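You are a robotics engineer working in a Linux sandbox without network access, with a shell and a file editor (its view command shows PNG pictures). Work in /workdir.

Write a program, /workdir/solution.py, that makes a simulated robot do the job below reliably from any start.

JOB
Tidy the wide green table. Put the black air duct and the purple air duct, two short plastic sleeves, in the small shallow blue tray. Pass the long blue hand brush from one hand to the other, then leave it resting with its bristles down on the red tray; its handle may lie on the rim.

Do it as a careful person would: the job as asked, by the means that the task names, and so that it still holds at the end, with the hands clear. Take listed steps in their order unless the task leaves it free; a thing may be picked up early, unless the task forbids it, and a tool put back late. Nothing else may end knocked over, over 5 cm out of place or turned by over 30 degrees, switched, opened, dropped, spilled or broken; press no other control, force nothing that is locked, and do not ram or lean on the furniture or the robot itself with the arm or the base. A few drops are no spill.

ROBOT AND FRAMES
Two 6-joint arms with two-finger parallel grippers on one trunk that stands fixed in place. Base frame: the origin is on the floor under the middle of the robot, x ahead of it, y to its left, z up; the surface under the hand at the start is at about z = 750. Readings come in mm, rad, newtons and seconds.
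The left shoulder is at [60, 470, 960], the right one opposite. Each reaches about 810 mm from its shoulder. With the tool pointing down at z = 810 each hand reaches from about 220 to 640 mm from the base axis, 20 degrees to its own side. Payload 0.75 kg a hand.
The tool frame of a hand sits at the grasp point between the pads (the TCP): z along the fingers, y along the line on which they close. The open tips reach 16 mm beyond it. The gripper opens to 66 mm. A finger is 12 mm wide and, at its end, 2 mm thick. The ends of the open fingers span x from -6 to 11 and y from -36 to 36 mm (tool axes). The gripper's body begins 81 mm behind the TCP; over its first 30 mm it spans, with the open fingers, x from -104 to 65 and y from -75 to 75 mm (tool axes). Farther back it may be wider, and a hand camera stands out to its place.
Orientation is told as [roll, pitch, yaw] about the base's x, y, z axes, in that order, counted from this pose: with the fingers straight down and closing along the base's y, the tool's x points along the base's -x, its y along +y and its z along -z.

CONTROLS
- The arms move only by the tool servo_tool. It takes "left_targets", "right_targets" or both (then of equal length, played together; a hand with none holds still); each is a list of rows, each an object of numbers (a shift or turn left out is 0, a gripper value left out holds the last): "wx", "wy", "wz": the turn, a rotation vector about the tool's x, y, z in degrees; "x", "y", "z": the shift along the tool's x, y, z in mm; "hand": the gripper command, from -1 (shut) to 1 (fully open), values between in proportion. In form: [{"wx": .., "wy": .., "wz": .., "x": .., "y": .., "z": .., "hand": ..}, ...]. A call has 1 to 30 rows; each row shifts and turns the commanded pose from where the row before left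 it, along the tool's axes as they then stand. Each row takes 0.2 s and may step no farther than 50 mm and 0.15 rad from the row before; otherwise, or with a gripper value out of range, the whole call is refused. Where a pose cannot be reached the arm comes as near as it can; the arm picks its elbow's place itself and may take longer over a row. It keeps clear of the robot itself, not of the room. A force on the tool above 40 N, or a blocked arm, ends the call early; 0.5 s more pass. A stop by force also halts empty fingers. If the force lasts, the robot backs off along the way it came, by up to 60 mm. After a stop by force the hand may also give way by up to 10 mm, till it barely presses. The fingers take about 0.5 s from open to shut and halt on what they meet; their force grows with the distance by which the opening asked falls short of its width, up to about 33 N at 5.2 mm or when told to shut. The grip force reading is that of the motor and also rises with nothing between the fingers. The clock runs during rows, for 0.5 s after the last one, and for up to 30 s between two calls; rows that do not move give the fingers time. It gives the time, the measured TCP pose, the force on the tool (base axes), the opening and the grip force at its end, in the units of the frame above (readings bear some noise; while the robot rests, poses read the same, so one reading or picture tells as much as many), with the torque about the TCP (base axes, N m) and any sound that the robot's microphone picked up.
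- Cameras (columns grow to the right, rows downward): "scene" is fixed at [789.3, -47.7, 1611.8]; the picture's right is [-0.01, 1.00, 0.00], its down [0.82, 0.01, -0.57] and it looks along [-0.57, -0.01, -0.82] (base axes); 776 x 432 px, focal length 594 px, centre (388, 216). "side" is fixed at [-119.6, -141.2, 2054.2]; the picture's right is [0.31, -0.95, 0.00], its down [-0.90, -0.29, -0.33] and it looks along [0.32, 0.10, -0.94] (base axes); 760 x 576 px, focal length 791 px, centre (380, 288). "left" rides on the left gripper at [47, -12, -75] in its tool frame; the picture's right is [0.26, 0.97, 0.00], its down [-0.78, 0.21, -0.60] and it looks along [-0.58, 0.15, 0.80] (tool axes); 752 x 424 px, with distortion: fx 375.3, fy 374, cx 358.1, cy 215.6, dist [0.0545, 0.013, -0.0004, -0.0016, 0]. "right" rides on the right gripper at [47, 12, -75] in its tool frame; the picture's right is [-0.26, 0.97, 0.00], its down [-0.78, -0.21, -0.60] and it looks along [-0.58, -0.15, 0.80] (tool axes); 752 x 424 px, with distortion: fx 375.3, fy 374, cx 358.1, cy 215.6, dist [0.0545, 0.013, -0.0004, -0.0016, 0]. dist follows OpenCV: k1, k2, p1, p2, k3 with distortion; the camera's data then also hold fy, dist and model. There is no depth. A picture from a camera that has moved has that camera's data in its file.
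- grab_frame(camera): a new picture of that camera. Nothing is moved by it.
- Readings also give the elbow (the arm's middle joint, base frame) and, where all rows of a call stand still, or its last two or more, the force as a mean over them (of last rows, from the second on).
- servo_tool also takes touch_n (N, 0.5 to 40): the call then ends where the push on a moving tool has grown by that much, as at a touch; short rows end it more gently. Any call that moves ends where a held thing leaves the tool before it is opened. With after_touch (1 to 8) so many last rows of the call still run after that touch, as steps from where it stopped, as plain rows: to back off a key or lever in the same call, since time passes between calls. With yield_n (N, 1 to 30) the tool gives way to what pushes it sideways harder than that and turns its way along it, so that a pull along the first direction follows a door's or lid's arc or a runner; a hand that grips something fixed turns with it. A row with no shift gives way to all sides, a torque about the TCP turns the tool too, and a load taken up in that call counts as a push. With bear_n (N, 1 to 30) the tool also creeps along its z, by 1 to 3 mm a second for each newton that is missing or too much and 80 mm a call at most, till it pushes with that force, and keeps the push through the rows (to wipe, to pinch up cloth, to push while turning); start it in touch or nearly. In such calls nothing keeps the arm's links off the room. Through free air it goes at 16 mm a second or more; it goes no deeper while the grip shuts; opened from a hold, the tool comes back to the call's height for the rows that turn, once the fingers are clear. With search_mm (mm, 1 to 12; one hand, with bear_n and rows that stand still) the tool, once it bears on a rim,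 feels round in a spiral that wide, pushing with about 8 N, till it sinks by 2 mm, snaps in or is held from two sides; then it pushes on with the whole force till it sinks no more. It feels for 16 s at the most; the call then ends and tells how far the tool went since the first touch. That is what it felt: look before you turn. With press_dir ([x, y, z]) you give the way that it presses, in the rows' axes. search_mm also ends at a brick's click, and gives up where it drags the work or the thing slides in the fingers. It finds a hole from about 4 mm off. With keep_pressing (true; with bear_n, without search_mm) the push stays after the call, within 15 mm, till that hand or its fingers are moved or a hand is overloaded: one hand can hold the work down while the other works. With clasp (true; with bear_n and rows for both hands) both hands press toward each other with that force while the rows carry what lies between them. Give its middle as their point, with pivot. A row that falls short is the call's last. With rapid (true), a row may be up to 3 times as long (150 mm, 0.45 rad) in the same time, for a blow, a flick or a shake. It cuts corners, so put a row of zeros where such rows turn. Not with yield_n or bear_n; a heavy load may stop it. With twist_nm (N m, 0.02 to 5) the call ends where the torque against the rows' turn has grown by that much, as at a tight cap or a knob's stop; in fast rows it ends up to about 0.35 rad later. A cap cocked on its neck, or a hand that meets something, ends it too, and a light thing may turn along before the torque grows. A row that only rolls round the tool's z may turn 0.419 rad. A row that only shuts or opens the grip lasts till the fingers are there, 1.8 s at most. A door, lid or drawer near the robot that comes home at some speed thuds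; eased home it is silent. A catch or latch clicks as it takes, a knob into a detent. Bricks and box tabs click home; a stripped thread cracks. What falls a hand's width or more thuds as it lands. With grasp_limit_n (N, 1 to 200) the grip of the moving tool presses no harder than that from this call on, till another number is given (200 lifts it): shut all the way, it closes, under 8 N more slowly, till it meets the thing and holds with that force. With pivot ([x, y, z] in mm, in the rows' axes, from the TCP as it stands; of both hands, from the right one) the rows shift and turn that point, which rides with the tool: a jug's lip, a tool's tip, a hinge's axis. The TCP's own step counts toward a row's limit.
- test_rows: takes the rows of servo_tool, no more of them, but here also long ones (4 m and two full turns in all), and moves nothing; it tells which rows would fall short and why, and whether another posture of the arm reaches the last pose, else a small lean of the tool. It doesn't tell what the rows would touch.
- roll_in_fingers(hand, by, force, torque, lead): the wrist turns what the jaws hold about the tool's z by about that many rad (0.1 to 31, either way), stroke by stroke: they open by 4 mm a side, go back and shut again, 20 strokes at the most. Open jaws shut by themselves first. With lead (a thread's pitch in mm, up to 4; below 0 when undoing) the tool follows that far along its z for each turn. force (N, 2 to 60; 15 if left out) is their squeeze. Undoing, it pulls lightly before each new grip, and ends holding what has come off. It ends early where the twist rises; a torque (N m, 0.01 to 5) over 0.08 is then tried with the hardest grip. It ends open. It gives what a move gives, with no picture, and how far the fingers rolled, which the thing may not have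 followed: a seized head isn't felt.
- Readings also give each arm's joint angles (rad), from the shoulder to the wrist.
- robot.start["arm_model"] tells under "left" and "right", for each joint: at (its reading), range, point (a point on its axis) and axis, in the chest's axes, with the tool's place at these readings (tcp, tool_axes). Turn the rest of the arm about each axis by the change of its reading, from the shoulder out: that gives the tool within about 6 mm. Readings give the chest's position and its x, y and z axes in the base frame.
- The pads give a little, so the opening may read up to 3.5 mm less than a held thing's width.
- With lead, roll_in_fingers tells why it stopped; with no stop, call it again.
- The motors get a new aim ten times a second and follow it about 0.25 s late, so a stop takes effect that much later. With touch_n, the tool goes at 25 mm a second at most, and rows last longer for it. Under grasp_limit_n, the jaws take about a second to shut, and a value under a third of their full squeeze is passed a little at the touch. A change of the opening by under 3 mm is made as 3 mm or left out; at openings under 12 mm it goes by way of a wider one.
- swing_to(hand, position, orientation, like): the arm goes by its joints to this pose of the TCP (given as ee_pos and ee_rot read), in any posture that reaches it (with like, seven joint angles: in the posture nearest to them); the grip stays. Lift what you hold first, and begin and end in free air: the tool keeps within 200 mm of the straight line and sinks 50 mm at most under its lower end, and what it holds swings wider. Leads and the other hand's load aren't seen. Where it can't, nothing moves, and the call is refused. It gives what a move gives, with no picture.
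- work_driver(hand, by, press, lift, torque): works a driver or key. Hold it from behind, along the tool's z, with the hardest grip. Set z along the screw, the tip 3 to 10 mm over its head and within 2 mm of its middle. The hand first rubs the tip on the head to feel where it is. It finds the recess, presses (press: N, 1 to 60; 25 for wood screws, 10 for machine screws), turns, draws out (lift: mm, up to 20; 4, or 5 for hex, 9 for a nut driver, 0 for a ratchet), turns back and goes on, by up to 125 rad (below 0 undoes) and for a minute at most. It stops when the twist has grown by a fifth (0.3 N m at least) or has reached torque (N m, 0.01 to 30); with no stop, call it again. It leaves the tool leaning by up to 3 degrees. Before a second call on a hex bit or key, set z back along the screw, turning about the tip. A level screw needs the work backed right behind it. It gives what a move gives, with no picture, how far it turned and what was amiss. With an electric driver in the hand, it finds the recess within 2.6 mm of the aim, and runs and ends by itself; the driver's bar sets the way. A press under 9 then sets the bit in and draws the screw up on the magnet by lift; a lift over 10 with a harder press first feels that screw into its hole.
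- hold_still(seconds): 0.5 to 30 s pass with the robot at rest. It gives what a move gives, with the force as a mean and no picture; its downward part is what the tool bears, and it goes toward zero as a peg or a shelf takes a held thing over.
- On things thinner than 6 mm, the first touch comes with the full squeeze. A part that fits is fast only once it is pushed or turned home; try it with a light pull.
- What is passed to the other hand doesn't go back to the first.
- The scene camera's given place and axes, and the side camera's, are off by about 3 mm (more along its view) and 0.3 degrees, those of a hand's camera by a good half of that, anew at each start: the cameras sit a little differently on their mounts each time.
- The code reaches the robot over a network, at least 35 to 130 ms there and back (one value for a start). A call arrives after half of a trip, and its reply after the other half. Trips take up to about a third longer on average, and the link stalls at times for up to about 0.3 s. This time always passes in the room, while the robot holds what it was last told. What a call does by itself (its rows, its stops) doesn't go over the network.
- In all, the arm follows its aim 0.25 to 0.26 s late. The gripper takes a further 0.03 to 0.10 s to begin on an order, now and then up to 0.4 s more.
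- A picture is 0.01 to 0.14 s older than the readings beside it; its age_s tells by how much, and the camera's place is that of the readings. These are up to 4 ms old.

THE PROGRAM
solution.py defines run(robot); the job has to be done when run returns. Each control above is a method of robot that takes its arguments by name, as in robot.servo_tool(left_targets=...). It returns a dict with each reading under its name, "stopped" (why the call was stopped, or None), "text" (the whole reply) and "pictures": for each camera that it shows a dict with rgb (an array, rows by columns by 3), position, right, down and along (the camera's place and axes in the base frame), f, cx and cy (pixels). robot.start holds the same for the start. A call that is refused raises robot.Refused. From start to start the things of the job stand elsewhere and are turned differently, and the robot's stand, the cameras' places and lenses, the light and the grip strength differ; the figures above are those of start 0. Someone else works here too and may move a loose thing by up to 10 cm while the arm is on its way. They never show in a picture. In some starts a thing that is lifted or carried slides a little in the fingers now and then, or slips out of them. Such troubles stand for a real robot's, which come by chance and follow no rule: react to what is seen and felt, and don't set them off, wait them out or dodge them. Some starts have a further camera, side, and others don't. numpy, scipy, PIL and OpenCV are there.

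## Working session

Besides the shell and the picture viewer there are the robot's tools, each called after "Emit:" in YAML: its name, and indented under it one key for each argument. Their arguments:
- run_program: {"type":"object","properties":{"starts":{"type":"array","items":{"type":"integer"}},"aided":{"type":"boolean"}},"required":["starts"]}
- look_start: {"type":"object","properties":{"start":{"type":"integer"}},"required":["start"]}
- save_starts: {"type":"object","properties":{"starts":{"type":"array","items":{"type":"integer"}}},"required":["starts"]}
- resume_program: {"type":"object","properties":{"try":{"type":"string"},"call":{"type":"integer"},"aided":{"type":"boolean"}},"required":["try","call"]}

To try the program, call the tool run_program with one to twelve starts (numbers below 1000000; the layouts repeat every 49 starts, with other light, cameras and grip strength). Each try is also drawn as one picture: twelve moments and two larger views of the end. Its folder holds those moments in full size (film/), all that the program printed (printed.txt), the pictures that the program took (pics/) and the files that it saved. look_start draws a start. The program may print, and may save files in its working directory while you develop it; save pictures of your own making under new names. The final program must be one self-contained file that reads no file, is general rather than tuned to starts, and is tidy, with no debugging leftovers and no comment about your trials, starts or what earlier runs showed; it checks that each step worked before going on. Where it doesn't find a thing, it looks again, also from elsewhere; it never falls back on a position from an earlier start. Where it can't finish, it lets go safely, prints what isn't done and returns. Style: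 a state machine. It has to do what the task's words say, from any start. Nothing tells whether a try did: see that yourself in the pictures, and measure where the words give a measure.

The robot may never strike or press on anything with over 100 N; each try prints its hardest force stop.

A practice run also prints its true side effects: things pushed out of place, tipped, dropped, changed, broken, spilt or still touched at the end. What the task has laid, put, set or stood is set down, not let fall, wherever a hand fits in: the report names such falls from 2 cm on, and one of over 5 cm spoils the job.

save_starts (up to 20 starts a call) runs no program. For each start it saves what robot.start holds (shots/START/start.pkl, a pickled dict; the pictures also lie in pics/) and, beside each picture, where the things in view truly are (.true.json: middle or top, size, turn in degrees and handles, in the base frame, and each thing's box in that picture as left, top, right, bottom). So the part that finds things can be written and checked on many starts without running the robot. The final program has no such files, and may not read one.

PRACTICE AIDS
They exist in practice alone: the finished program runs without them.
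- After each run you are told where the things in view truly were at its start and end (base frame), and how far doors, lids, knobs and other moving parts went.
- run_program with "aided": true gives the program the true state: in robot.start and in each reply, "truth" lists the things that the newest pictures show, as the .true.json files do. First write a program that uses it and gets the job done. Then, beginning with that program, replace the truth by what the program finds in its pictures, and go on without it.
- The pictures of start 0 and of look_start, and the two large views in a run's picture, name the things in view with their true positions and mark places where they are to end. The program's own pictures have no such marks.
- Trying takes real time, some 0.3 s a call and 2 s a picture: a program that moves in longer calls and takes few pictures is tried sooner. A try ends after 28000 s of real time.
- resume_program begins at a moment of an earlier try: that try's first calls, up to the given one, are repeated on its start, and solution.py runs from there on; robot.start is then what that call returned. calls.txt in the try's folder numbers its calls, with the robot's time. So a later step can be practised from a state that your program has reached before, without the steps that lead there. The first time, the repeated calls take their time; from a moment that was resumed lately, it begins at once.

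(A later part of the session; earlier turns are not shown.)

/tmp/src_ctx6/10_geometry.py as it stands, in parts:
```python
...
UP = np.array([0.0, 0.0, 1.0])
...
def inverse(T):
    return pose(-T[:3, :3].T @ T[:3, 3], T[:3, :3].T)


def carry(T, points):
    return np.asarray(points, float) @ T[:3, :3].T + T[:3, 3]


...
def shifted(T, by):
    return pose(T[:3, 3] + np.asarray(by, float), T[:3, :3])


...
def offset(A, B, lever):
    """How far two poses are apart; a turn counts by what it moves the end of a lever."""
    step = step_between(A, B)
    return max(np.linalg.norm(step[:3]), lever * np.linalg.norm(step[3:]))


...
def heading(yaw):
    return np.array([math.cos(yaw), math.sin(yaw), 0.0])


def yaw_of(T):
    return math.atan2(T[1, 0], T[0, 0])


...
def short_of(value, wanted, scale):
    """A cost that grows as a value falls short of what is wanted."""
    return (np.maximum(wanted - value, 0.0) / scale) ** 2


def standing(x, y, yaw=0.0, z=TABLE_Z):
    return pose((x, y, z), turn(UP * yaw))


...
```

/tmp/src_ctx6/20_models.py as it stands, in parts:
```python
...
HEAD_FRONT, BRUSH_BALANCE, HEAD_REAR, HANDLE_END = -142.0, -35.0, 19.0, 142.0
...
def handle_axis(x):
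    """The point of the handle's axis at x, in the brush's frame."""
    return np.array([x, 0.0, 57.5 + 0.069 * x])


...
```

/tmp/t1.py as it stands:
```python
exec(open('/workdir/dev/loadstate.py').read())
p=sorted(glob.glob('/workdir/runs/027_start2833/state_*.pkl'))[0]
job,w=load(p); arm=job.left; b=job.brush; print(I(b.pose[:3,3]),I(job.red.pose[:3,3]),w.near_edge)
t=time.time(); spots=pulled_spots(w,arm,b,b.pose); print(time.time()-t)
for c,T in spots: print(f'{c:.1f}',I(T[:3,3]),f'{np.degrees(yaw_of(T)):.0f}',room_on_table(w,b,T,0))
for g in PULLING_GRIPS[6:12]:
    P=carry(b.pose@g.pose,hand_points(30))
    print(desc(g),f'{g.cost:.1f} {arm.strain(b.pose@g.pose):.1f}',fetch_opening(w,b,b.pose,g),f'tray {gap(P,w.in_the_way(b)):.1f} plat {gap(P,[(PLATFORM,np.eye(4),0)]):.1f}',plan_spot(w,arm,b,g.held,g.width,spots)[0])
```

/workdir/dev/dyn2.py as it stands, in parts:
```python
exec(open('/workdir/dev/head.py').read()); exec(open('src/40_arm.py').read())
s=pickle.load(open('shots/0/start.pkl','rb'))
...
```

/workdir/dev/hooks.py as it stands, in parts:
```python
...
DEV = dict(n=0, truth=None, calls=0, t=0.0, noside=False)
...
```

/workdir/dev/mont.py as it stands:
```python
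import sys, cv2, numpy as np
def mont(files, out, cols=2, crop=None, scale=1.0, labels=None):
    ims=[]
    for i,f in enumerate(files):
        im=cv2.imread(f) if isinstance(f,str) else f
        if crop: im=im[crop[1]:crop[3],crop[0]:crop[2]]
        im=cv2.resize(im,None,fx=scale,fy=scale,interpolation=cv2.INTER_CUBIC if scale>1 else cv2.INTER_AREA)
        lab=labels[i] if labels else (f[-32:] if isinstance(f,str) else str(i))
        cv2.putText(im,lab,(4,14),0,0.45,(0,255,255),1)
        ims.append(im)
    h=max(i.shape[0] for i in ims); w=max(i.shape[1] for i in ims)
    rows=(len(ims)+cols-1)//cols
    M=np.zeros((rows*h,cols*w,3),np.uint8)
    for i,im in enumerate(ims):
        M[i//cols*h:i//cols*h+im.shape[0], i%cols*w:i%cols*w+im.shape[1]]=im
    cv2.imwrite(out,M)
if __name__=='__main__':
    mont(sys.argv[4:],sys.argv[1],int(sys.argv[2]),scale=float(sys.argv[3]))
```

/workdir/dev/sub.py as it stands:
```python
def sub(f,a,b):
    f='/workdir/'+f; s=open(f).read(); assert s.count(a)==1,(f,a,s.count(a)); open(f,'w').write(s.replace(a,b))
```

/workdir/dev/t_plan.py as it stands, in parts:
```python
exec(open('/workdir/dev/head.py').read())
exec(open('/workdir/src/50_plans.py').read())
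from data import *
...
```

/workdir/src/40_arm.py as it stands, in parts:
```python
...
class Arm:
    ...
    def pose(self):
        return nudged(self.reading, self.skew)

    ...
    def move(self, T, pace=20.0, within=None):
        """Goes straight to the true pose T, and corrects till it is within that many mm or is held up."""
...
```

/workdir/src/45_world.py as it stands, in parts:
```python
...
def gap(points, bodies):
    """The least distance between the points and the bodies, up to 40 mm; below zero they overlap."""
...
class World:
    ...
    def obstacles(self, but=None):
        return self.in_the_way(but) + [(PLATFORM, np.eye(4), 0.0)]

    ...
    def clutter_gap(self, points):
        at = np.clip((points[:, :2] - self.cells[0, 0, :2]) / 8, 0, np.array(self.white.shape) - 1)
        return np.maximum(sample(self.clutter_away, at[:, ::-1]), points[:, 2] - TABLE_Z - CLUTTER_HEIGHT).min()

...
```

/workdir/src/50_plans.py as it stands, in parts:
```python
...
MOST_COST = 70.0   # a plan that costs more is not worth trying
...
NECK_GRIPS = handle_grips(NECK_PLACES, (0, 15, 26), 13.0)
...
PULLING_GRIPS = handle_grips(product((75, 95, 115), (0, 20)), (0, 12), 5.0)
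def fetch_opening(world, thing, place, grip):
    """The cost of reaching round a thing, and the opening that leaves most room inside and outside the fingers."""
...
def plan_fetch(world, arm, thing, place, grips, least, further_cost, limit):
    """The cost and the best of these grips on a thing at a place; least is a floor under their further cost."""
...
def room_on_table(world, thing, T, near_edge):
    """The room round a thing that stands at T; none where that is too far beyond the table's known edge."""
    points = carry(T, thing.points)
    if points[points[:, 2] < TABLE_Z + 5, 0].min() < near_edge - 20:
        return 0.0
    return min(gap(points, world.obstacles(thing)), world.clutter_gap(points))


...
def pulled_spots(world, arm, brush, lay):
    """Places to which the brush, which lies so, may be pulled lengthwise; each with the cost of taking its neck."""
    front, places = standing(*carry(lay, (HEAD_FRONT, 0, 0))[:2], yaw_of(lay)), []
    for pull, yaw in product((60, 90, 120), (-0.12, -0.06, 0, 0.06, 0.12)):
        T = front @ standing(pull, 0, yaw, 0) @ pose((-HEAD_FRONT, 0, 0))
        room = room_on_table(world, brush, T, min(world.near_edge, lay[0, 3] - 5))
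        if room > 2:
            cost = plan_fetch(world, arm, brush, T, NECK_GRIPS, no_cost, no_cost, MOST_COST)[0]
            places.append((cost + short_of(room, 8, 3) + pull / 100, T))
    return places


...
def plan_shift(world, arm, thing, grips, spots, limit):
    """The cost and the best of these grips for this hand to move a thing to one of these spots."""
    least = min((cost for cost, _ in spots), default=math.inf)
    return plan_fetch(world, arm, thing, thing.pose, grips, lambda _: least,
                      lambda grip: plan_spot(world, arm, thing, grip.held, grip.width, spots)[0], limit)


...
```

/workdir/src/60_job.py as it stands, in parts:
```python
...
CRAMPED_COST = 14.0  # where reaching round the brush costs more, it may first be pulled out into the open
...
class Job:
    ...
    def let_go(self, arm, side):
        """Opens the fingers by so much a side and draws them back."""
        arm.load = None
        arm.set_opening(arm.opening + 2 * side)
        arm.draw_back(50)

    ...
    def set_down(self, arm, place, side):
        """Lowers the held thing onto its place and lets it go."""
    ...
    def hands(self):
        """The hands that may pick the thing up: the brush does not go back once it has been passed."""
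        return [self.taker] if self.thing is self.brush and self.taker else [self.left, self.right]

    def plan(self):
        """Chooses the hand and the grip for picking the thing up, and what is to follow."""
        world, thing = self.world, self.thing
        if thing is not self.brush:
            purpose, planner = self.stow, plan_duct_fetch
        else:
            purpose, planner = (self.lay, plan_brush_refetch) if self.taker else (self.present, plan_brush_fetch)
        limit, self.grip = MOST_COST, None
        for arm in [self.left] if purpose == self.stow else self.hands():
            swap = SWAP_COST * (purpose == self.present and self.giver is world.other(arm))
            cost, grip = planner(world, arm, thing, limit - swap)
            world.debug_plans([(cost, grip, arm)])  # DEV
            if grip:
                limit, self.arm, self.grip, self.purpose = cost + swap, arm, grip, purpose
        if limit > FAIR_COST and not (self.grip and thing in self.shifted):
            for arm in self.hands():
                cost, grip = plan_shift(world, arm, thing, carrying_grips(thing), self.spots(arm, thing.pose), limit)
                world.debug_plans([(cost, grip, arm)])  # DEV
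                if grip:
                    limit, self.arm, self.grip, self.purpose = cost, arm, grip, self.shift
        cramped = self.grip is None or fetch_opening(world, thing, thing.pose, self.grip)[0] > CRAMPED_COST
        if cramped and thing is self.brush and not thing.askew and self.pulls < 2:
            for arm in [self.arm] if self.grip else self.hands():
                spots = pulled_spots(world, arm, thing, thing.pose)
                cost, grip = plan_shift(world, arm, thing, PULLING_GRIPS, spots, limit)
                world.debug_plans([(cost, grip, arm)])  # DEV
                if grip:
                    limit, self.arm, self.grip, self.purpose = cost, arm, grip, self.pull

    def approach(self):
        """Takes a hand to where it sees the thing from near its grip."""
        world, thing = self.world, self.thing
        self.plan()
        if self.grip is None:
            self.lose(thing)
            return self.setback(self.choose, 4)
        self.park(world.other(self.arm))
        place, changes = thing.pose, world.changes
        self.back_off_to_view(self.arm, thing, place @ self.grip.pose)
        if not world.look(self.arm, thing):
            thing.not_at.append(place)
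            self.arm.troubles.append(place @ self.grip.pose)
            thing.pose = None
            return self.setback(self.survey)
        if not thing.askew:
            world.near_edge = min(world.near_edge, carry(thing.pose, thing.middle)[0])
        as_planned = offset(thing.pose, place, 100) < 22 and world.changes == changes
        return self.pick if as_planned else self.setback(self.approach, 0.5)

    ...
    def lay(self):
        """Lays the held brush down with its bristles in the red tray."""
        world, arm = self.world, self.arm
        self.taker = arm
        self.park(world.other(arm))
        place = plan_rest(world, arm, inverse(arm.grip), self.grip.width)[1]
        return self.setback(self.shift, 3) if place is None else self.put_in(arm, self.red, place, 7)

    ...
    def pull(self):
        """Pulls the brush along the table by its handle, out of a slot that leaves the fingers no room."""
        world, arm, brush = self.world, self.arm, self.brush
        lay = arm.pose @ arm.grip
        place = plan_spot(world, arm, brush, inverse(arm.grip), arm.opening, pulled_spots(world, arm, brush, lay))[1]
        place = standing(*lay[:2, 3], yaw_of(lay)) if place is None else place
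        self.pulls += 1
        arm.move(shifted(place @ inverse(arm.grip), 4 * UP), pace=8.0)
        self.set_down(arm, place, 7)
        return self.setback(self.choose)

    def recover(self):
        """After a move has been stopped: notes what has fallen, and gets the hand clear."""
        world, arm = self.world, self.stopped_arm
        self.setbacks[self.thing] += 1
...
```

```bash
cd /workdir; grep -A42 -m1 "== approach brush" runs/028_start2980/log.txt | grep -v "== choose" | sed -E 's/ (pure|blake|blue)\[[^ ]*//g' | cut -c1-150
```

```text
[ 63  81.2] == approach brush left l0 open 57.4 65.9
[ 63  81.2] plans left:38.2 41r30Nr15;
[ 63  81.2] plans right:inf None;
[ 63  81.2] plans left:inf None;
[ 63  81.2] route left room 40 from [317,229,883] to [229,-35,886] 15
[ 65 101.2] pic 24  l[232,-31,873]sk[-4,3,-7][2,-1,-4] rede[-1,-3,0]109/110 brue[-2,-6,-0]p0r-0(p0t0)132/132
[ 65 101.2] == pick brush left 41r30Nr15 open 57.4 65.9
[ 67 104.5] lag left [3,11,-5,23,-4,-10] [3,11,-5,8,-4,-8] [1,1,-1,-1,-1,1]
[ 68 104.5] pic 25  l[219,-83,845]sk[-5,4,-8][2,-1,-4] rede[-1,-3,0]75/91 brue[-2,-7,-0]p0r-0(p0t0)116/117
[ 72 108.7] MISS left 26.0 3.1
[ 73 108.7] pic 26  l[214,-93,835]sk[-5,5,-8][2,-1,-4] rede[-2,-1,0]66/75 brue[-2,-6,-0]p0r-0(p0t0)114/114
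[ 74 108.7] TRAY red reject tray [6,-19,0]
[ 74 110.5] lag left [8,42,23,-4,-8,-5] [8,30,8,-4,-8,-5] [1,1,-1,-1,-1,1]
[ 75 111.3] lag left [11,56,40,-14,-0,5] [11,30,30,-14,-0,5] [1,1,1,-1,-1,1]
[ 75 111.3] MISS left 0.0 24.1
[ 76 111.3] TRAY red reject tray [-3,9,0]
[ 76 113.2] == approach brush left 41r30Nr15 open 38.5 65.9
[ 76 113.2] plans left:44.5 55r43Nr26;
[ 76 113.2] plans right:40.9 41r30Nr15;
[ 76 113.2] plans left:inf None;
[ 76 113.2] plans right:inf None;
[ 76 113.2] plans right:38.4 114r0Nr12;
[ 76 113.2] route left room 19 from [228,-72,861] to [340,400,980] 13
[ 77 146.4] route right room 40 from [337,-402,983] to [230,-11,923] 12
[ 79 151.8] pic 27  r[220,-9,926]sk[-10,3,4][2,1,4] rede[-1,3,0]53/54 brue[-3,-4,-0]p0r-0(p0t0)160/161
[ 79 151.8] == pick brush right 114r0Nr12 open 38.5 65.9
[ 82 154.8] pic 28  r[218,-26,868]sk[-10,4,3][2,1,3] brue[-4,-4,-0]p0r-0(p0t0)114/114
[ 84 156.3] pic 29  r[212,-27,850]sk[-9,4,3][2,1,3] brue[-4,-4,-0]p0r-0(p0t0)95/99
[ 86 157.8] pic 30  r[204,-28,824]sk[-10,4,3][2,1,3] brue[-4,-3,-0]p0r-0(p0t0)61/68
[ 87 159.3] == pull brush right 114r0Nr12 open 38.5 22.6
[ 89 162.1] lag right [42,-41,42,-49,-42,56] [30,-41,30,-45,-42,30] [1,-1,1,-1,-1,1]
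[ 90 162.9] lag right [47,-48,44,-66,-66,54] [30,-48,30,-45,-45,30] [1,-1,1,-1,-1,1]
[ 91 163.7] lag right [47,-54,44,-66,-70,54] [30,-54,30,-45,-45,30] [1,-1,1,-1,-1,1]
[ 92 164.5] lag right [47,-61,44,-66,-70,54] [30,-57,30,-45,-45,30] [1,-1,1,-1,-1,1]
[ 93 165.3] lag right [47,-73,41,-66,-57,53] [30,-57,30,-45,-45,30] [1,-1,1,-1,-1,1]
[ 95 168.8] lag right [26,-70,23,-45,-49,25] [8,-58,8,-45,-8,8] [-1,-1,-1,-1,1,-1]
[ 95 168.8] == approach brush right 114r0Nr12 open 38.5 35.5
[ 95 168.8] plans left:inf None;
[ 95 168.8] plans right:inf None;
[ 95 168.8] plans left:inf None;
[ 95 168.8] plans right:inf None;
```

View /workdir/runs/028_start2980/film.png

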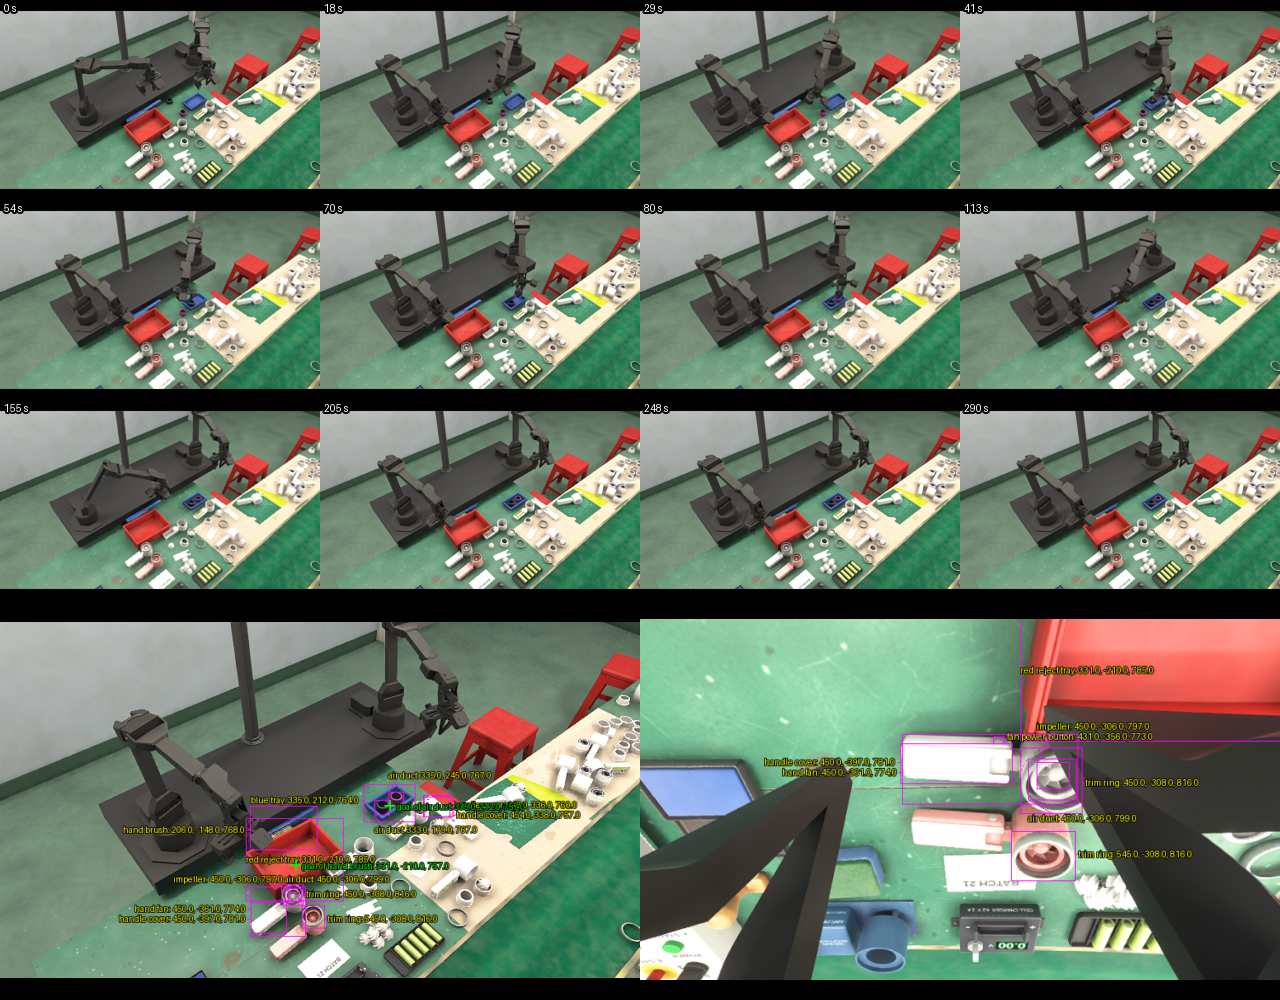

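```bash
cd /workdir; sed -i 's/027_start2833/028_start2980/' /tmp/t1.py; cat >> /tmp/t1.py <<'EOF'
cv2.imwrite('/tmp/white.png',cv2.resize(w.white*255,None,fx=5,fy=5,interpolation=cv2.INTER_NEAREST))
for pull in (60,90,120):
    T=b.pose@pose((pull,0,0)); P=carry(T,b.points); print(pull,gap(P,w.obstacles(b)),w.clutter_gap(P))
EOF
export OMP_NUM_THREADS=1 OPENBLAS_NUM_THREADS=1; python3 /tmp/t1.py; python3 dev/mont.py /tmp/m.jpg 2 1.0 /tmp/white.png runs/028_start2980/pics/*001*scene*.png runs/028_start2980/dbg_024.jpg runs/028_start2980/dbg_030.jpg; ls runs/028_start2980/pics | head -5
```

```text
[208,-143,750] [319,-199,750] 212.61161682296685
1.3081176280975342
19.3 [209,-83,750] 90 7.026214695298222
19.4 [209,-53,750] 90 7.025355905883089
inf [200,-53,750] 93 3.854507136952833
19.5 [209,-23,750] 90 7.0244971164679555
inf [200,-23,750] 93 3.9831687655723726
94r0N 4.0 0.5 (np.float64(18.698845129938558), 30.0) tray 15.6 plat 3.8 34.17297533196398
94r0Nr-12 6.4 0.0 (np.float64(40.037904307945794), 30.0) tray 16.6 plat -1.7 34.17297533196398
94r0Nr12 6.4 4.5 (np.float64(8.388350195225055), 33.0) tray 13.3 plat 8.8 34.17297533196398
98r20N 4.0 0.0 (np.float64(25.383569430051867), 30.0) tray 22.5 plat 1.5 42.22791882582196
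98r20Nr-12 6.4 0.0 (inf, None) tray 22.5 plat -2.6 42.22791882582196
98r20Nr12 6.4 0.0 (np.float64(11.506414143618812), 33.0) tray 22.4 plat 6.3 42.22791882582196
60 7.0263884913755135 92.0
90 7.025529701980787 92.0
120 7.0246709125860605 92.0
000_left.json
000_left.png
000_right.json
000_right.png
000_scene.json
```

View /tmp/m.jpg

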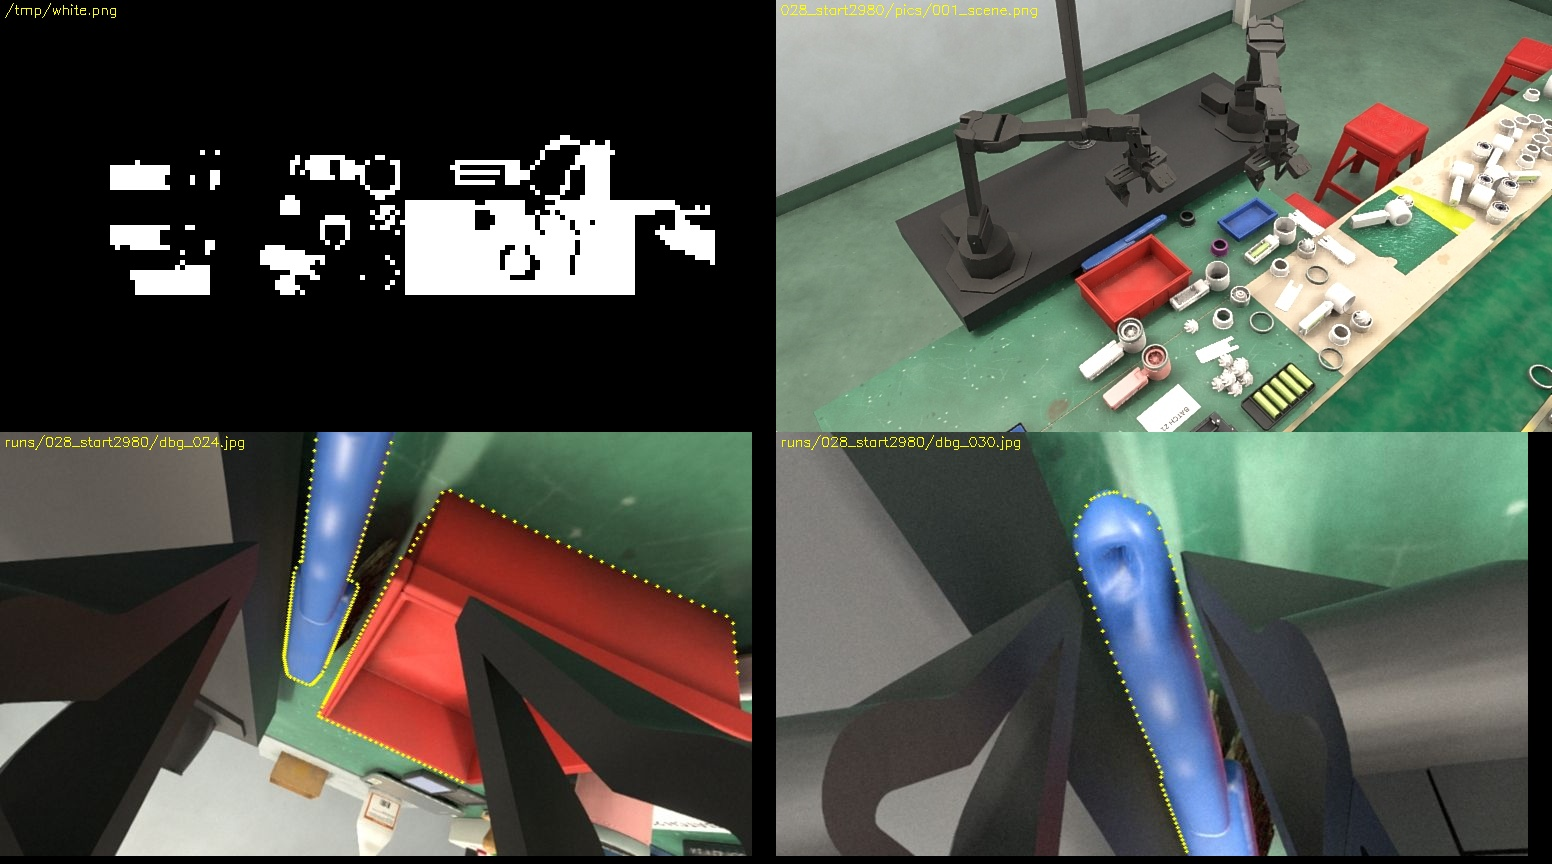

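```bash
cd /workdir; cat > /tmp/p13.py <<'EOF'
import sys; sys.path.insert(0,'/workdir/dev')
from sub import sub
A,P,J='src/40_arm.py','src/50_plans.py','src/60_job.py'
sub(P,'''    front, places = standing(*carry(lay, (HEAD_FRONT, 0, 0))[:2], yaw_of(lay)), []
    for pull, yaw in product((60, 90, 120), (-0.12, -0.06, 0, 0.06, 0.12)):
        T = front @ standing(pull, 0, yaw, 0) @ pose((-HEAD_FRONT, 0, 0))
        room = room_on_table(world, brush, T, min(world.near_edge, lay[0, 3] - 5))
        if room > 2:
            cost = plan_fetch(world, arm, brush, T, NECK_GRIPS, no_cost, no_cost, MOST_COST)[0]
            places.append((cost + short_of(room, 8, 3) + pull / 100, T))
    return places
''','''    start, places = standing(*carry(lay, handle_axis(0))[:2], yaw_of(lay)), []
    for pull in (50, 90, 130, 170, 210):
        for yaw in (0, -0.07, 0.07, -0.14, 0.14):
            T = start @ standing(HEAD_FRONT + pull, 0, yaw, 0) @ pose((-HEAD_FRONT, 0, 0))
            room = room_on_table(world, brush, T, min(world.near_edge, start[0, 3] - 5))
            if room > 1:
                cost = plan_fetch(world, arm, brush, T, NECK_GRIPS, no_cost, no_cost, MOST_COST)[0]
                places.append((cost + short_of(room, 8, 3) + pull / 100, T))
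            elif not yaw:
                return places
    return places
''')
sub(J,'''        cramped = self.grip is None or fetch_opening(world, thing, thing.pose, self.grip)[0] > CRAMPED_COST
        if cramped and thing is self.brush and not thing.askew and self.pulls < 2:
            for arm in [self.arm] if self.grip else self.hands():
                spots = pulled_spots(world, arm, thing, thing.pose)
                cost, grip = plan_shift(world, arm, thing, PULLING_GRIPS, spots, limit)
                world.debug_plans([(cost, grip, arm)])  # DEV
                if grip:
                    limit, self.arm, self.grip, self.purpose = cost, arm, grip, self.pull
''','''        if thing is self.brush and not thing.askew and self.pulls < 2 and self.cramping(self.grip) > CRAMPED_COST:
            limit = MOST_COST
            for arm in self.hands():
                spots = pulled_spots(world, arm, thing, thing.pose)
                cost, grip = plan_shift(world, arm, thing, PULLING_GRIPS, spots, limit)
                world.debug_plans([(cost, grip, arm)])  # DEV
                if self.cramping(grip) < self.cramping(self.grip):
                    limit, self.arm, self.grip, self.purpose = cost, arm, grip, self.pull
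''')
sub(J,'''    def plan(self):''','''    def cramping(self, grip):
        """The cost of reaching round the thing with this grip."""
        return fetch_opening(self.world, self.thing, self.thing.pose, grip)[0] if grip else math.inf

    def plan(self):''')
sub(J,'''        place, changes = thing.pose, world.changes
''','''        place, changes, cramping = thing.pose, world.changes, self.cramping(self.grip)
''')
sub(J,'''        as_planned = offset(thing.pose, place, 100) < 22 and world.changes == changes
''','''        as_planned = (offset(thing.pose, place, 100) < 22 and world.changes == changes
                      and self.cramping(self.grip) < max(cramping + 6, CRAMPED_COST))
''')
sub(J,'''        place = standing(*lay[:2, 3], yaw_of(lay)) if place is None else place
        self.pulls += 1
        arm.move(shifted(place @ inverse(arm.grip), 4 * UP), pace=8.0)
        self.set_down(arm, place, 7)
''','''        self.pulls += 1
        if place is None:
            self.let_go(arm, 4.5)
        else:
            along = heading(yaw_of(lay))
            arm.move(shifted(arm.pose, along * (along @ (place - lay)[:3, 3]) + 4 * UP), pace=10.0)
            self.set_down(arm, place, 7)
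''')
EOF
python3 /tmp/p13.py; sed -i 's/^for pull in.*//; s/^    T=b.pose@pose((pull.*//' /tmp/t1.py; echo "job.plan(); print(job.purpose.__name__,desc(job.grip))" >> /tmp/t1.py
export OMP_NUM_THREADS=1 OPENBLAS_NUM_THREADS=1; python3 /tmp/t1.py; python3 build.py /tmp/cfg2.py dev/dumpstate.py
```

```text
[208,-143,750] [319,-199,750] 212.61161682296685
1.7723147869110107
19.3 [209,-93,750] 90 7.026618522661465
19.4 [209,-53,750] 90 7.025539650154997
19.5 [209,-13,750] 90 7.024394597601514
13.8 [219,-13,750] 86 1.1874884643567896
19.6 [209,27,750] 90 7.0232495450480315
10.9 [219,27,750] 86 3.8763820737345043
19.7 [209,67,750] 90 8.423958734534239
9.3 [219,67,750] 86 8.184211616439939
9.1 [229,66,750] 82 8.024021331807916
94r0N 4.0 0.5 (np.float64(18.698845129938558), 30.0) tray 15.6 plat 3.8 9.1
94r0Nr-12 6.4 0.0 (np.float64(40.037904307945794), 30.0) tray 16.6 plat -1.7 9.1
94r0Nr12 6.4 4.5 (np.float64(8.388350195225055), 33.0) tray 13.3 plat 8.8 9.1
98r20N 4.0 0.0 (np.float64(25.383569430051867), 30.0) tray 22.5 plat 1.5 9.112542119152112
98r20Nr-12 6.4 0.0 (inf, None) tray 22.5 plat -2.6 9.112542119152112
98r20Nr12 6.4 0.0 (np.float64(11.506414143618812), 33.0) tray 22.4 plat 6.3 9.112542119152112
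  plans ['left:38.2 41r30Nr15']
  plans ['right:inf None']
  plans ['left:23.9 114r0Nr12']
  plans ['right:inf None']
pull 114r0Nr12
2198 lines dev
```

Emit:
run_program:
  starts: [2980,3029,3078,3127]
  aided: true

```text
start 2980: the program ran to its end; ended at 279 s after 104 calls; force stops 0; side effects: none; picture: runs/029_start2980/film.png
truly, at the start (base frame, mm): air duct middle [216.0, 78.0, 763.0], turned -71.0 degrees; blue tray middle [335.0, 211.0, 764.0], turned 89.0 degrees; air duct middle [361.0, 73.0, 763.0], turned 67.0 degrees; hand brush middle [210.0, -139.0, 789.0], turned -90.0 degrees; red reject tray middle [325.0, -200.0, 785.0], turned -90.0 degrees; fan power button middle [426.0, 195.0, 773.0], slid to -0.0 (shut 0.0, open 2.0); fan housing middle [445.0, 190.0, 774.0], turned -90.0 degrees; motor lead middle [474.0, 261.0, 789.0]; battery cell middle [445.0, 147.0, 768.0], turned -90.0 degrees; cell spring middle [445.0, 113.0, 763.0], slid to 1.3 (shut 0.0, open 3.0); impeller middle [522.0, 255.0, 789.0], turned -90.0 degrees; air duct middle [520.0, 150.0, 763.0], turned -90.0 degrees; motor core middle [522.0, 255.0, 764.0], turned -90.0 degrees; handle cover middle [448.0, 336.0, 760.0], turned -6.0 degrees; handle cover middle [454.0, 338.0, 757.0], turned 7.0 degrees; handle cover middle [451.0, 336.0, 754.0], turned -3.0 degrees
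truly, at the end (base frame, mm): air duct middle [332.0, 241.0, 767.0], turned -101.0 degrees; blue tray middle [335.0, 210.0, 764.0], turned 90.0 degrees; air duct middle [335.0, 180.0, 767.0], turned 82.0 degrees; hand brush middle [207.0, -141.0, 768.0], turned -94.0 degrees; red reject tray middle [327.0, -200.0, 785.0], turned -91.0 degrees; trim ring middle [450.0, -308.0, 816.0], turned -90.0 degrees; handle cover middle [450.0, -397.0, 781.0], turned -90.0 degrees; fan power button middle [431.0, -356.0, 773.0], slid to -0.0 (shut 0.0, open 2.0); air duct middle [450.0, -306.0, 799.0], turned -90.0 degrees; impeller middle [450.0, -306.0, 797.0], turned -90.0 degrees; hand fan middle [450.0, -361.0, 774.0], turned -90.0 degrees; handle cover middle [448.0, 336.0, 760.0], turned -6.0 degrees; handle cover middle [454.0, 338.0, 757.0], turned 7.0 degrees; handle cover middle [451.0, 336.0, 754.0], turned -3.0 degrees; handle cover middle [448.0, 338.0, 751.0], turned 4.0 degrees; trim ring middle [545.0, -308.0, 816.0], turned -90.0 degrees
truly, parts that move: fan power button slides from 0 (shut) to 2 (open) mm: -0 at the start, -0 to -0 on the way, -0 at the end; cell spring slides from 0 (shut) to 3 (open) mm: 1.3 at the start, -0 to 1.3 on the way, 1.3 at the end; motor shaft turns from 0 (shut) to 360 (open) degrees: 0 at the start, 0 to 0 on the way, 0 at the end
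surv insp appr pick stow veri appr pick stow veri appr appr pick appr appr sear stud appr sear stud appr chec
Not done: brush

start 3029: the program ran to its end; ended at 178 s after 133 calls; force stops 0; side effects: none; picture: runs/029_start3029/film.png
truly, at the start (base frame, mm): air duct middle [216.0, 78.0, 763.0], turned -71.0 degrees; blue tray middle [335.0, 211.0, 764.0], turned 89.0 degrees; air duct middle [361.0, 73.0, 763.0], turned 67.0 degrees; hand brush middle [210.0, -139.0, 789.0], turned -90.0 degrees; red reject tray middle [325.0, -200.0, 785.0], turned -90.0 degrees; cell spring middle [433.0, -146.0, 764.0], slid to -0.0 (shut 0.0, open 3.0); fan power button middle [420.0, -65.0, 773.0], slid to -0.0 (shut 0.0, open 2.0); fan housing middle [439.0, -70.0, 774.0], turned -95.0 degrees; fan power button middle [426.0, 195.0, 773.0], slid to -0.0 (shut 0.0, open 2.0); fan housing middle [445.0, 190.0, 774.0], turned -90.0 degrees; motor lead middle [474.0, 261.0, 789.0]; trim ring middle [450.0, -308.0, 816.0], turned -90.0 degrees; battery cell middle [445.0, 147.0, 768.0], turned -90.0 degrees; impeller middle [505.0, -160.0, 757.0], turned -90.0 degrees; air duct middle [450.0, -306.0, 799.0], turned -90.0 degrees; impeller middle [450.0, -306.0, 797.0], turned -90.0 degrees
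truly, at the end (base frame, mm): air duct middle [336.0, 179.0, 767.0], turned -116.0 degrees; blue tray middle [335.0, 211.0, 764.0], turned 89.0 degrees; air duct middle [335.0, 244.0, 767.0], turned -180.0 degrees; hand brush middle [327.0, -154.0, 803.0], turned -90.0 degrees; red reject tray middle [325.0, -200.0, 785.0], turned -90.0 degrees; trim ring middle [450.0, -308.0, 816.0], turned -90.0 degrees; handle cover middle [450.0, -397.0, 781.0], turned -90.0 degrees; fan power button middle [431.0, -356.0, 773.0], slid to -0.0 (shut 0.0, open 2.0); air duct middle [450.0, -306.0, 799.0], turned -90.0 degrees; impeller middle [450.0, -306.0, 797.0], turned -90.0 degrees; hand fan middle [450.0, -361.0, 774.0], turned -90.0 degrees; handle cover middle [448.0, 336.0, 760.0], turned -6.0 degrees; handle cover middle [454.0, 338.0, 757.0], turned 7.0 degrees; handle cover middle [451.0, 336.0, 754.0], turned -3.0 degrees; handle cover middle [448.0, 338.0, 751.0], turned 4.0 degrees; trim ring middle [545.0, -308.0, 816.0], turned -90.0 degrees
truly, parts that move: cell spring slides from 0 (shut) to 3 (open) mm: -0 at the start, -0 to 1.3 on the way, -0 at the end; fan power button slides from 0 (shut) to 2 (open) mm: -0 at the start, -0 to -0 on the way, -0 at the end; motor shaft turns from 0 (shut) to 360 (open) degrees: 0 at the start, 0 to 0 on the way, 0 at the end
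surv insp appr pick stow veri appr pick stow veri appr pick pull(l114r0Nr12) appr pick pres(l49r38Nr15) take lay(r-56f20F) veri chec
[ 89 128.2] CLEAR left [21,21,60]
The job is done.

start 3078: the program ran to its end; ended at 215 s after 162 calls; force stops 0; side effects: none; picture: runs/029_start3078/film.png
truly, at the start (base frame, mm): air duct middle [216.0, 78.0, 763.0], turned -71.0 degrees; blue tray middle [335.0, 211.0, 764.0], turned 89.0 degrees; air duct middle [361.0, 73.0, 763.0], turned 67.0 degrees; hand brush middle [210.0, -139.0, 789.0], turned -90.0 degrees; red reject tray middle [325.0, -200.0, 785.0], turned -90.0 degrees; fan power button middle [420.0, -65.0, 773.0], slid to -0.0 (shut 0.0, open 2.0); fan housing middle [439.0, -70.0, 774.0], turned -95.0 degrees; cell spring middle [433.0, -146.0, 764.0], slid to -0.0 (shut 0.0, open 3.0); trim ring middle [450.0, -308.0, 816.0], turned -90.0 degrees; air duct middle [450.0, -306.0, 799.0], turned -90.0 degrees; fan power button middle [426.0, 195.0, 773.0], slid to -0.0 (shut 0.0, open 2.0); impeller middle [450.0, -306.0, 797.0], turned -90.0 degrees; impeller middle [505.0, -160.0, 757.0], turned -90.0 degrees; motor shaft middle [522.0, -5.0, 780.0], turned to 0.0 degrees (shut 0.0, open 360.0); fan housing middle [445.0, 190.0, 774.0], turned -90.0 degrees; battery cell middle [445.0, 147.0, 768.0], turned -90.0 degrees
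truly, at the end (base frame, mm): air duct middle [336.0, 243.0, 767.0], turned 47.0 degrees; blue tray middle [336.0, 210.0, 764.0], turned 90.0 degrees; air duct middle [335.0, 178.0, 767.0], turned 97.0 degrees; hand brush middle [324.0, -154.0, 803.0], turned -89.0 degrees; red reject tray middle [325.0, -200.0, 785.0], turned -90.0 degrees; trim ring middle [450.0, -308.0, 816.0], turned -90.0 degrees; handle cover middle [450.0, -397.0, 781.0], turned -90.0 degrees; fan power button middle [431.0, -356.0, 773.0], slid to -0.0 (shut 0.0, open 2.0); air duct middle [450.0, -306.0, 799.0], turned -90.0 degrees; impeller middle [450.0, -306.0, 797.0], turned -90.0 degrees; hand fan middle [450.0, -361.0, 774.0], turned -90.0 degrees; handle cover middle [448.0, 336.0, 760.0], turned -6.0 degrees; handle cover middle [454.0, 338.0, 757.0], turned 7.0 degrees; handle cover middle [451.0, 336.0, 754.0], turned -3.0 degrees; handle cover middle [448.0, 338.0, 751.0], turned 4.0 degrees; trim ring middle [545.0, -308.0, 816.0], turned -90.0 degrees
truly, parts that move: fan power button slides from 0 (shut) to 2 (open) mm: -0 at the start, -0 to -0 on the way, -0 at the end; cell spring slides from 0 (shut) to 3 (open) mm: -0 at the start, -0 to 1.3 on the way, -0 at the end; motor shaft turns from 0 (shut) to 360 (open) degrees: 0 at the start, 0 to 0 on the way, 0 at the end
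surv insp appr pick appr pick stow veri appr pick stow veri appr pick appr pick pull(l114r0Nr12) appr pick pres(l49r38Nr15) take lay(r-56f20F) veri chec
[117 162.7] CLEAR left [21,21,60]
The job is done.

start 3127: the program ran to its end; ended at 282 s after 130 calls; force stops 0; side effects: none; picture: runs/029_start3127/film.png
truly, at the start (base frame, mm): air duct middle [216.0, 78.0, 763.0], turned -71.0 degrees; blue tray middle [335.0, 211.0, 764.0], turned 89.0 degrees; air duct middle [361.0, 73.0, 763.0], turned 67.0 degrees; hand brush middle [210.0, -139.0, 789.0], turned -90.0 degrees; red reject tray middle [325.0, -200.0, 785.0], turned -90.0 degrees; fan power button middle [426.0, 195.0, 773.0], slid to -0.0 (shut 0.0, open 2.0); battery cell middle [445.0, 147.0, 768.0], turned -90.0 degrees; cell spring middle [445.0, 113.0, 763.0], slid to 1.3 (shut 0.0, open 3.0); fan housing middle [445.0, 190.0, 774.0], turned -90.0 degrees; motor lead middle [474.0, 261.0, 789.0]; air duct middle [520.0, 150.0, 763.0], turned -90.0 degrees; fan power button middle [420.0, -65.0, 773.0], slid to -0.0 (shut 0.0, open 2.0); trim ring middle [450.0, -308.0, 816.0], turned -90.0 degrees; impeller middle [522.0, 255.0, 789.0], turned -90.0 degrees; fan housing middle [439.0, -70.0, 774.0], turned -95.0 degrees; motor shaft middle [522.0, -5.0, 780.0], turned to 0.0 degrees (shut 0.0, open 360.0)
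truly, at the end (base frame, mm): air duct middle [337.0, 242.0, 767.0], turned -60.0 degrees; blue tray middle [336.0, 211.0, 764.0], turned 90.0 degrees; air duct middle [336.0, 179.0, 767.0], turned 83.0 degrees; hand brush middle [238.0, 32.0, 768.0], turned -95.0 degrees; red reject tray middle [331.0, -201.0, 785.0], turned -92.0 degrees; trim ring middle [450.0, -308.0, 816.0], turned -90.0 degrees; handle cover middle [450.0, -397.0, 781.0], turned -90.0 degrees; fan power button middle [431.0, -356.0, 773.0], slid to -0.0 (shut 0.0, open 2.0); air duct middle [450.0, -306.0, 799.0], turned -90.0 degrees; impeller middle [450.0, -306.0, 797.0], turned -90.0 degrees; hand fan middle [450.0, -361.0, 774.0], turned -90.0 degrees; motor core middle [450.0, -303.0, 772.0], turned -90.0 degrees; handle cover middle [448.0, 336.0, 760.0], turned -6.0 degrees; handle cover middle [454.0, 338.0, 757.0], turned 7.0 degrees; handle cover middle [451.0, 336.0, 754.0], turned -3.0 degrees; handle cover middle [448.0, 338.0, 751.0], turned 4.0 degrees
truly, parts that move: fan power button slides from 0 (shut) to 2 (open) mm: -0 at the start, -0 to -0 on the way, -0 at the end; cell spring slides from 0 (shut) to 3 (open) mm: 1.3 at the start, -0 to 1.3 on the way, -0 at the end; motor shaft turns from 0 (shut) to 360 (open) degrees: 0 at the start, 0 to 0 on the way, 0 at the end
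surv insp appr pick appr sear stud appr pick stow veri appr pick stow veri appr pick pull(l114r0Nr12) appr surv appr surv sear stud appr sear stud appr sear chec
[ 58  87.7] MISS left 26.0 3.1
[ 96 138.9] TRAY red reject tray [6,-1,0]
Not done: brush
```

```bash
cd /workdir; f() { grep -A$2 -m1 "== approach brush" runs/$1/log.txt | grep -v "== choose" | sed -E 's/ (pure|blake|blue)\[[^ ]*//g' | cut -c1-150; }; f 029_start2980 30; echo; f 029_start3127 24; echo; head -30 runs/029_start3127/log.txt | sed -E 's/ (brue|rede)\[[^ ]*//g'| cut -c1-150 | sed -n '8,28p'
```

```text
[ 65  75.5] == approach brush left l0 open 57.0 65.9
[ 65  75.5] plans left:38.2 41r30Nr15;
[ 65  75.5] plans right:inf None;
[ 65  75.5] plans left:24.0 114r0Nr12;
[ 65  75.5] plans right:inf None;
[ 65  75.5] route left room 40 from [320,189,890] to [232,12,923] 7
[ 67  85.4] pic 24  l[233,16,919]sk[-3,5,-3][2,-1,-3] rede[-4,-2,0]45/47 brue[-5,-4,-0]p0r-0(p0t0)159/159
[ 67  85.4] == approach brush left 114r0Nr12 open 57.0 65.9
[ 67  85.4] plans left:40.1 49r38Nr26;
[ 67  85.4] plans right:inf None;
[ 67  85.4] plans left:inf None;
[ 67  85.4] plans right:inf None;
[ 67  85.4] plans left:30.8 114r0Nr12;
[ 67  85.4] plans right:inf None;
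[ 67  85.4] route left room 40 from [233,16,919] to [228,12,923] 1
[ 69 116.3] pic 25  l[228,8,923]sk[-3,5,-3][2,-1,-3] rede[-4,-2,-0]57/58 brue[-5,-4,-0]p-0r-0(p0t0)159/160
[ 69 116.3] == pick brush left 114r0Nr12 open 57.0 65.9
[ 72 119.3] pic 26  l[219,-30,862]sk[-3,5,-3][3,-1,-3] rede[-4,-2,-0]52/69 brue[-5,-4,-0]p-0r-0(p0t0)80/82
[ 74 120.9] pic 27  l[215,-29,850]sk[-2,6,-4][3,0,-3] rede[-5,-2,-0]51/62 brue[-4,-4,-0]p-0r-0(p0t0)95/95
[ 77 123.5] pic 28 suspect l[208,-27,824]sk[-2,6,-4][3,0,-3] rede[-2,-2,0]12/29? brue[-11,-3,-2]p-0r-0(p-7t34)52/75
[ 77 123.5] pic 29 scene rede[-5,-2,-0]134/145 brue[-7,-3,-2]p-0r-0(p-7t34)92/93
[ 77 123.5] pic 30 side rede[-5,-3,0]142/142 brue[-8,-3,-2]p-0r-0(p-7t34)159/159
[ 79 123.5] pic 31  l[210,-29,829]sk[-0,4,1][2,-0,-2] rede[-2,-2,0]12/29? brue[-8,-2,-2]p-0r-0(p-7t34)55/74
[ 84 131.2] == approach brush left 114r0Nr12 open 30.0 65.9
[ 84 131.2] plans left:40.0 49r38Nr26;
[ 84 131.2] plans right:inf None;
[ 84 131.2] plans left:inf None;
[ 84 131.2] plans right:inf None;
[ 84 131.2] plans left:36.4 118r20Nr12;
[ 84 131.2] plans right:inf None;
[ 84 131.2] route left room 32 from [217,-26,877] to [225,29,910] 3

[ 79 106.6] == approach brush left l0 open 56.9 65.9
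[ 79 106.6] plans left:36.8 49r38Nr15;
[ 79 106.6] plans right:inf None;
[ 79 106.6] plans left:19.1 114r0Nr12;
[ 79 106.6] plans right:inf None;
[ 79 106.6] route left room 40 from [315,192,881] to [235,12,923] 7
[ 81 119.4] pic 32  l[234,16,921]sk[4,4,-3][2,-1,-2] rede[2,-2,-0]53/54 brue[1,-4,0]p-0r-0(p0t0)159/159
[ 81 119.4] == pick brush left 114r0Nr12 open 56.9 65.9
[ 84 122.4] pic 33  l[221,-29,864]sk[3,3,-4][2,-2,-2] rede[2,-2,-0]52/71 brue[1,-4,0]p-0r-0(p0t0)147/147
[ 89 126.6] pic 34  l[216,-28,850]sk[3,4,-4][3,-2,-2] rede[2,-2,-0]32/38 brue[1,-4,0]p-0r-0(p0t0)129/129
[ 91 128.3] pic 35  l[210,-27,824]sk[3,4,-4][3,-1,-2] rede[2,-2,-0]24/28 brue[1,-4,0]p-0r-0(p0t0)95/96
[ 92 129.9] == pull brush left 114r0Nr12 open 21.6 65.9
[ 96 138.9] TRAY red reject tray [6,-1,0]
[ 97 141.5] == approach brush left 114r0Nr12 open 35.6 65.9
[ 97 141.5] plans left:7.7 49r38Nr15;
[ 97 141.5] plans right:inf None;
[ 97 141.5] route left room 36 from [241,140,875] to [259,148,877] 5
[ 99 154.3] pic 36 suspect l[262,148,878]sk[3,4,-4][3,-1,-2] rede[-4,0,-0]31/41 brue[-7,-8,21]p-0r0(p-16t90)24/109?
[ 99 154.3] pic 37 scene rede[-3,0,-0]162/163 brue[-13,-7,21]p-0r-0(p-16t90)12/79?
[ 99 154.3] pic 38 side rede[-4,-1,-0]148/151 brue[-12,-7,21]p-0r0(p-16t90)19/155?
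[102 154.3] pic 39  l[253,148,881]sk[-5,4,-0][1,-1,-4] rede[-1,-1,-0]35/41 brue[32,7,21]p-0r-0(p-16t90)8/87?
[102 154.3] == survey brush left 49r38Nr15 open 35.6 65.9
[102 154.3] pic 40 scene rede[-0,-0,-0]140/163

[  6  12.0] == approach black duct None None open 65.9 65.9
[  6  12.0] plans left:3.8 l20;
[  6  12.0] route left room 37 from [347,210,949] to [234,77,874] 5
[  8  16.7] pic 2  l[236,76,869]sk[4,2,-5][2,-1,-2] blue[-1,-0,0]39/40 pure[4,1,-0]45/45 blake[4,-4,0]41/43
[  8  16.7] == pick black duct left l20 open 65.9 65.9
[ 10  19.0] pic 3 suspect l[236,75,812]sk[4,2,-5][2,-1,-2] blue[-1,-1,0]21/21 pure[4,1,-0]16/18 blake[-29,49,0]0/44?
[ 10  19.0] pic 4 scene blue[1,0,0]74/74 pure[3,-0,0]43/44 blake[-31,50,0]23/27
[ 10  19.0] pic 5 side blue[2,0,0]54/55 pure[3,-0,-0]38/38 blake[-31,50,0]33/36
[ 13  19.0] pic 6  l[235,75,811]sk[3,2,-5][1,-1,-2] blue[-0,-1,0]21/21 pure[4,1,-0]16/17
[ 14  24.1] == approach black duct left l20 open 65.9 65.9
[ 14  24.1] plans left:inf None;
[ 14  24.1] plans left:inf None;
[ 14  24.1] plans right:inf None;
[ 14  24.1] == choose black duct left None open 65.9 65.9
[ 14  24.1] == search black duct left None open 65.9 65.9
[ 14  24.1] route left room 40 from [258,78,866] to [340,400,980] 9
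[ 15  36.6] pic 7 scene blue[0,-0,0]74/74 pure[2,-0,0]43/44
[ 15  36.6] pic 8 side blue[1,-1,0]3/3? pure[3,1,-0]5/5?
[ 17  36.6] == choose black duct left None open 65.9 65.9
[ 17  36.6] == study black duct left None open 65.9 65.9
[ 18  43.3] route left room 40 from [338,398,981] to [282,40,889] 10
```

```bash
cd /workdir; sed -n 90,99p runs/029_start3127/calls.txt; ls runs/029_start3127/pics | grep png | sed -n '28,60p' | tr '\n' ' '; ls runs/029_start3127/film; sed -n 74,86p runs/029_start2980/calls.txt
```

```text
90 128.3 s servo_tool
91 128.4 s grab_frame
92 129.9 s servo_tool
93 136.2 s servo_tool
94 138.2 s servo_tool
95 138.9 s servo_tool
96 139.9 s servo_tool
97 141.5 s servo_tool
98 154.3 s servo_tool
99 154.4 s grab_frame
063_left.png 069_left.png 072_left.png 078_scene.png 079_side.png 080_left.png 082_scene.png 083_side.png 084_left.png 091_left.png 094_left.png 097_left.png 103_left.png 105_left.png 115_left.png 116_scene.png 117_side.png 118_left.png 119_scene.png 120_side.png 124_left.png 125_scene.png 126_side.png 127_scene.png 128_side.png 130_scene.png 131_side.png 132_scene.png 133_side.png 136_right.png 139_scene.png 140_side.png 143_right.png 00_0s.png
01_17s.png
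02_43s.png
03_63s.png
04_77s.png
05_93s.png
06_119s.png
07_154s.png
08_176s.png
09_188s.png
10_274s.png
11_282s.png
74 121.0 s grab_frame
75 122.7 s servo_tool
76 123.5 s servo_tool
77 123.8 s grab_frame
78 124.8 s grab_frame
79 125.0 s grab_frame
80 126.6 s servo_tool
81 127.4 s servo_tool
82 128.4 s servo_tool
83 129.4 s servo_tool
84 131.2 s servo_tool
85 162.4 s servo_tool
86 162.5 s grab_frame
```

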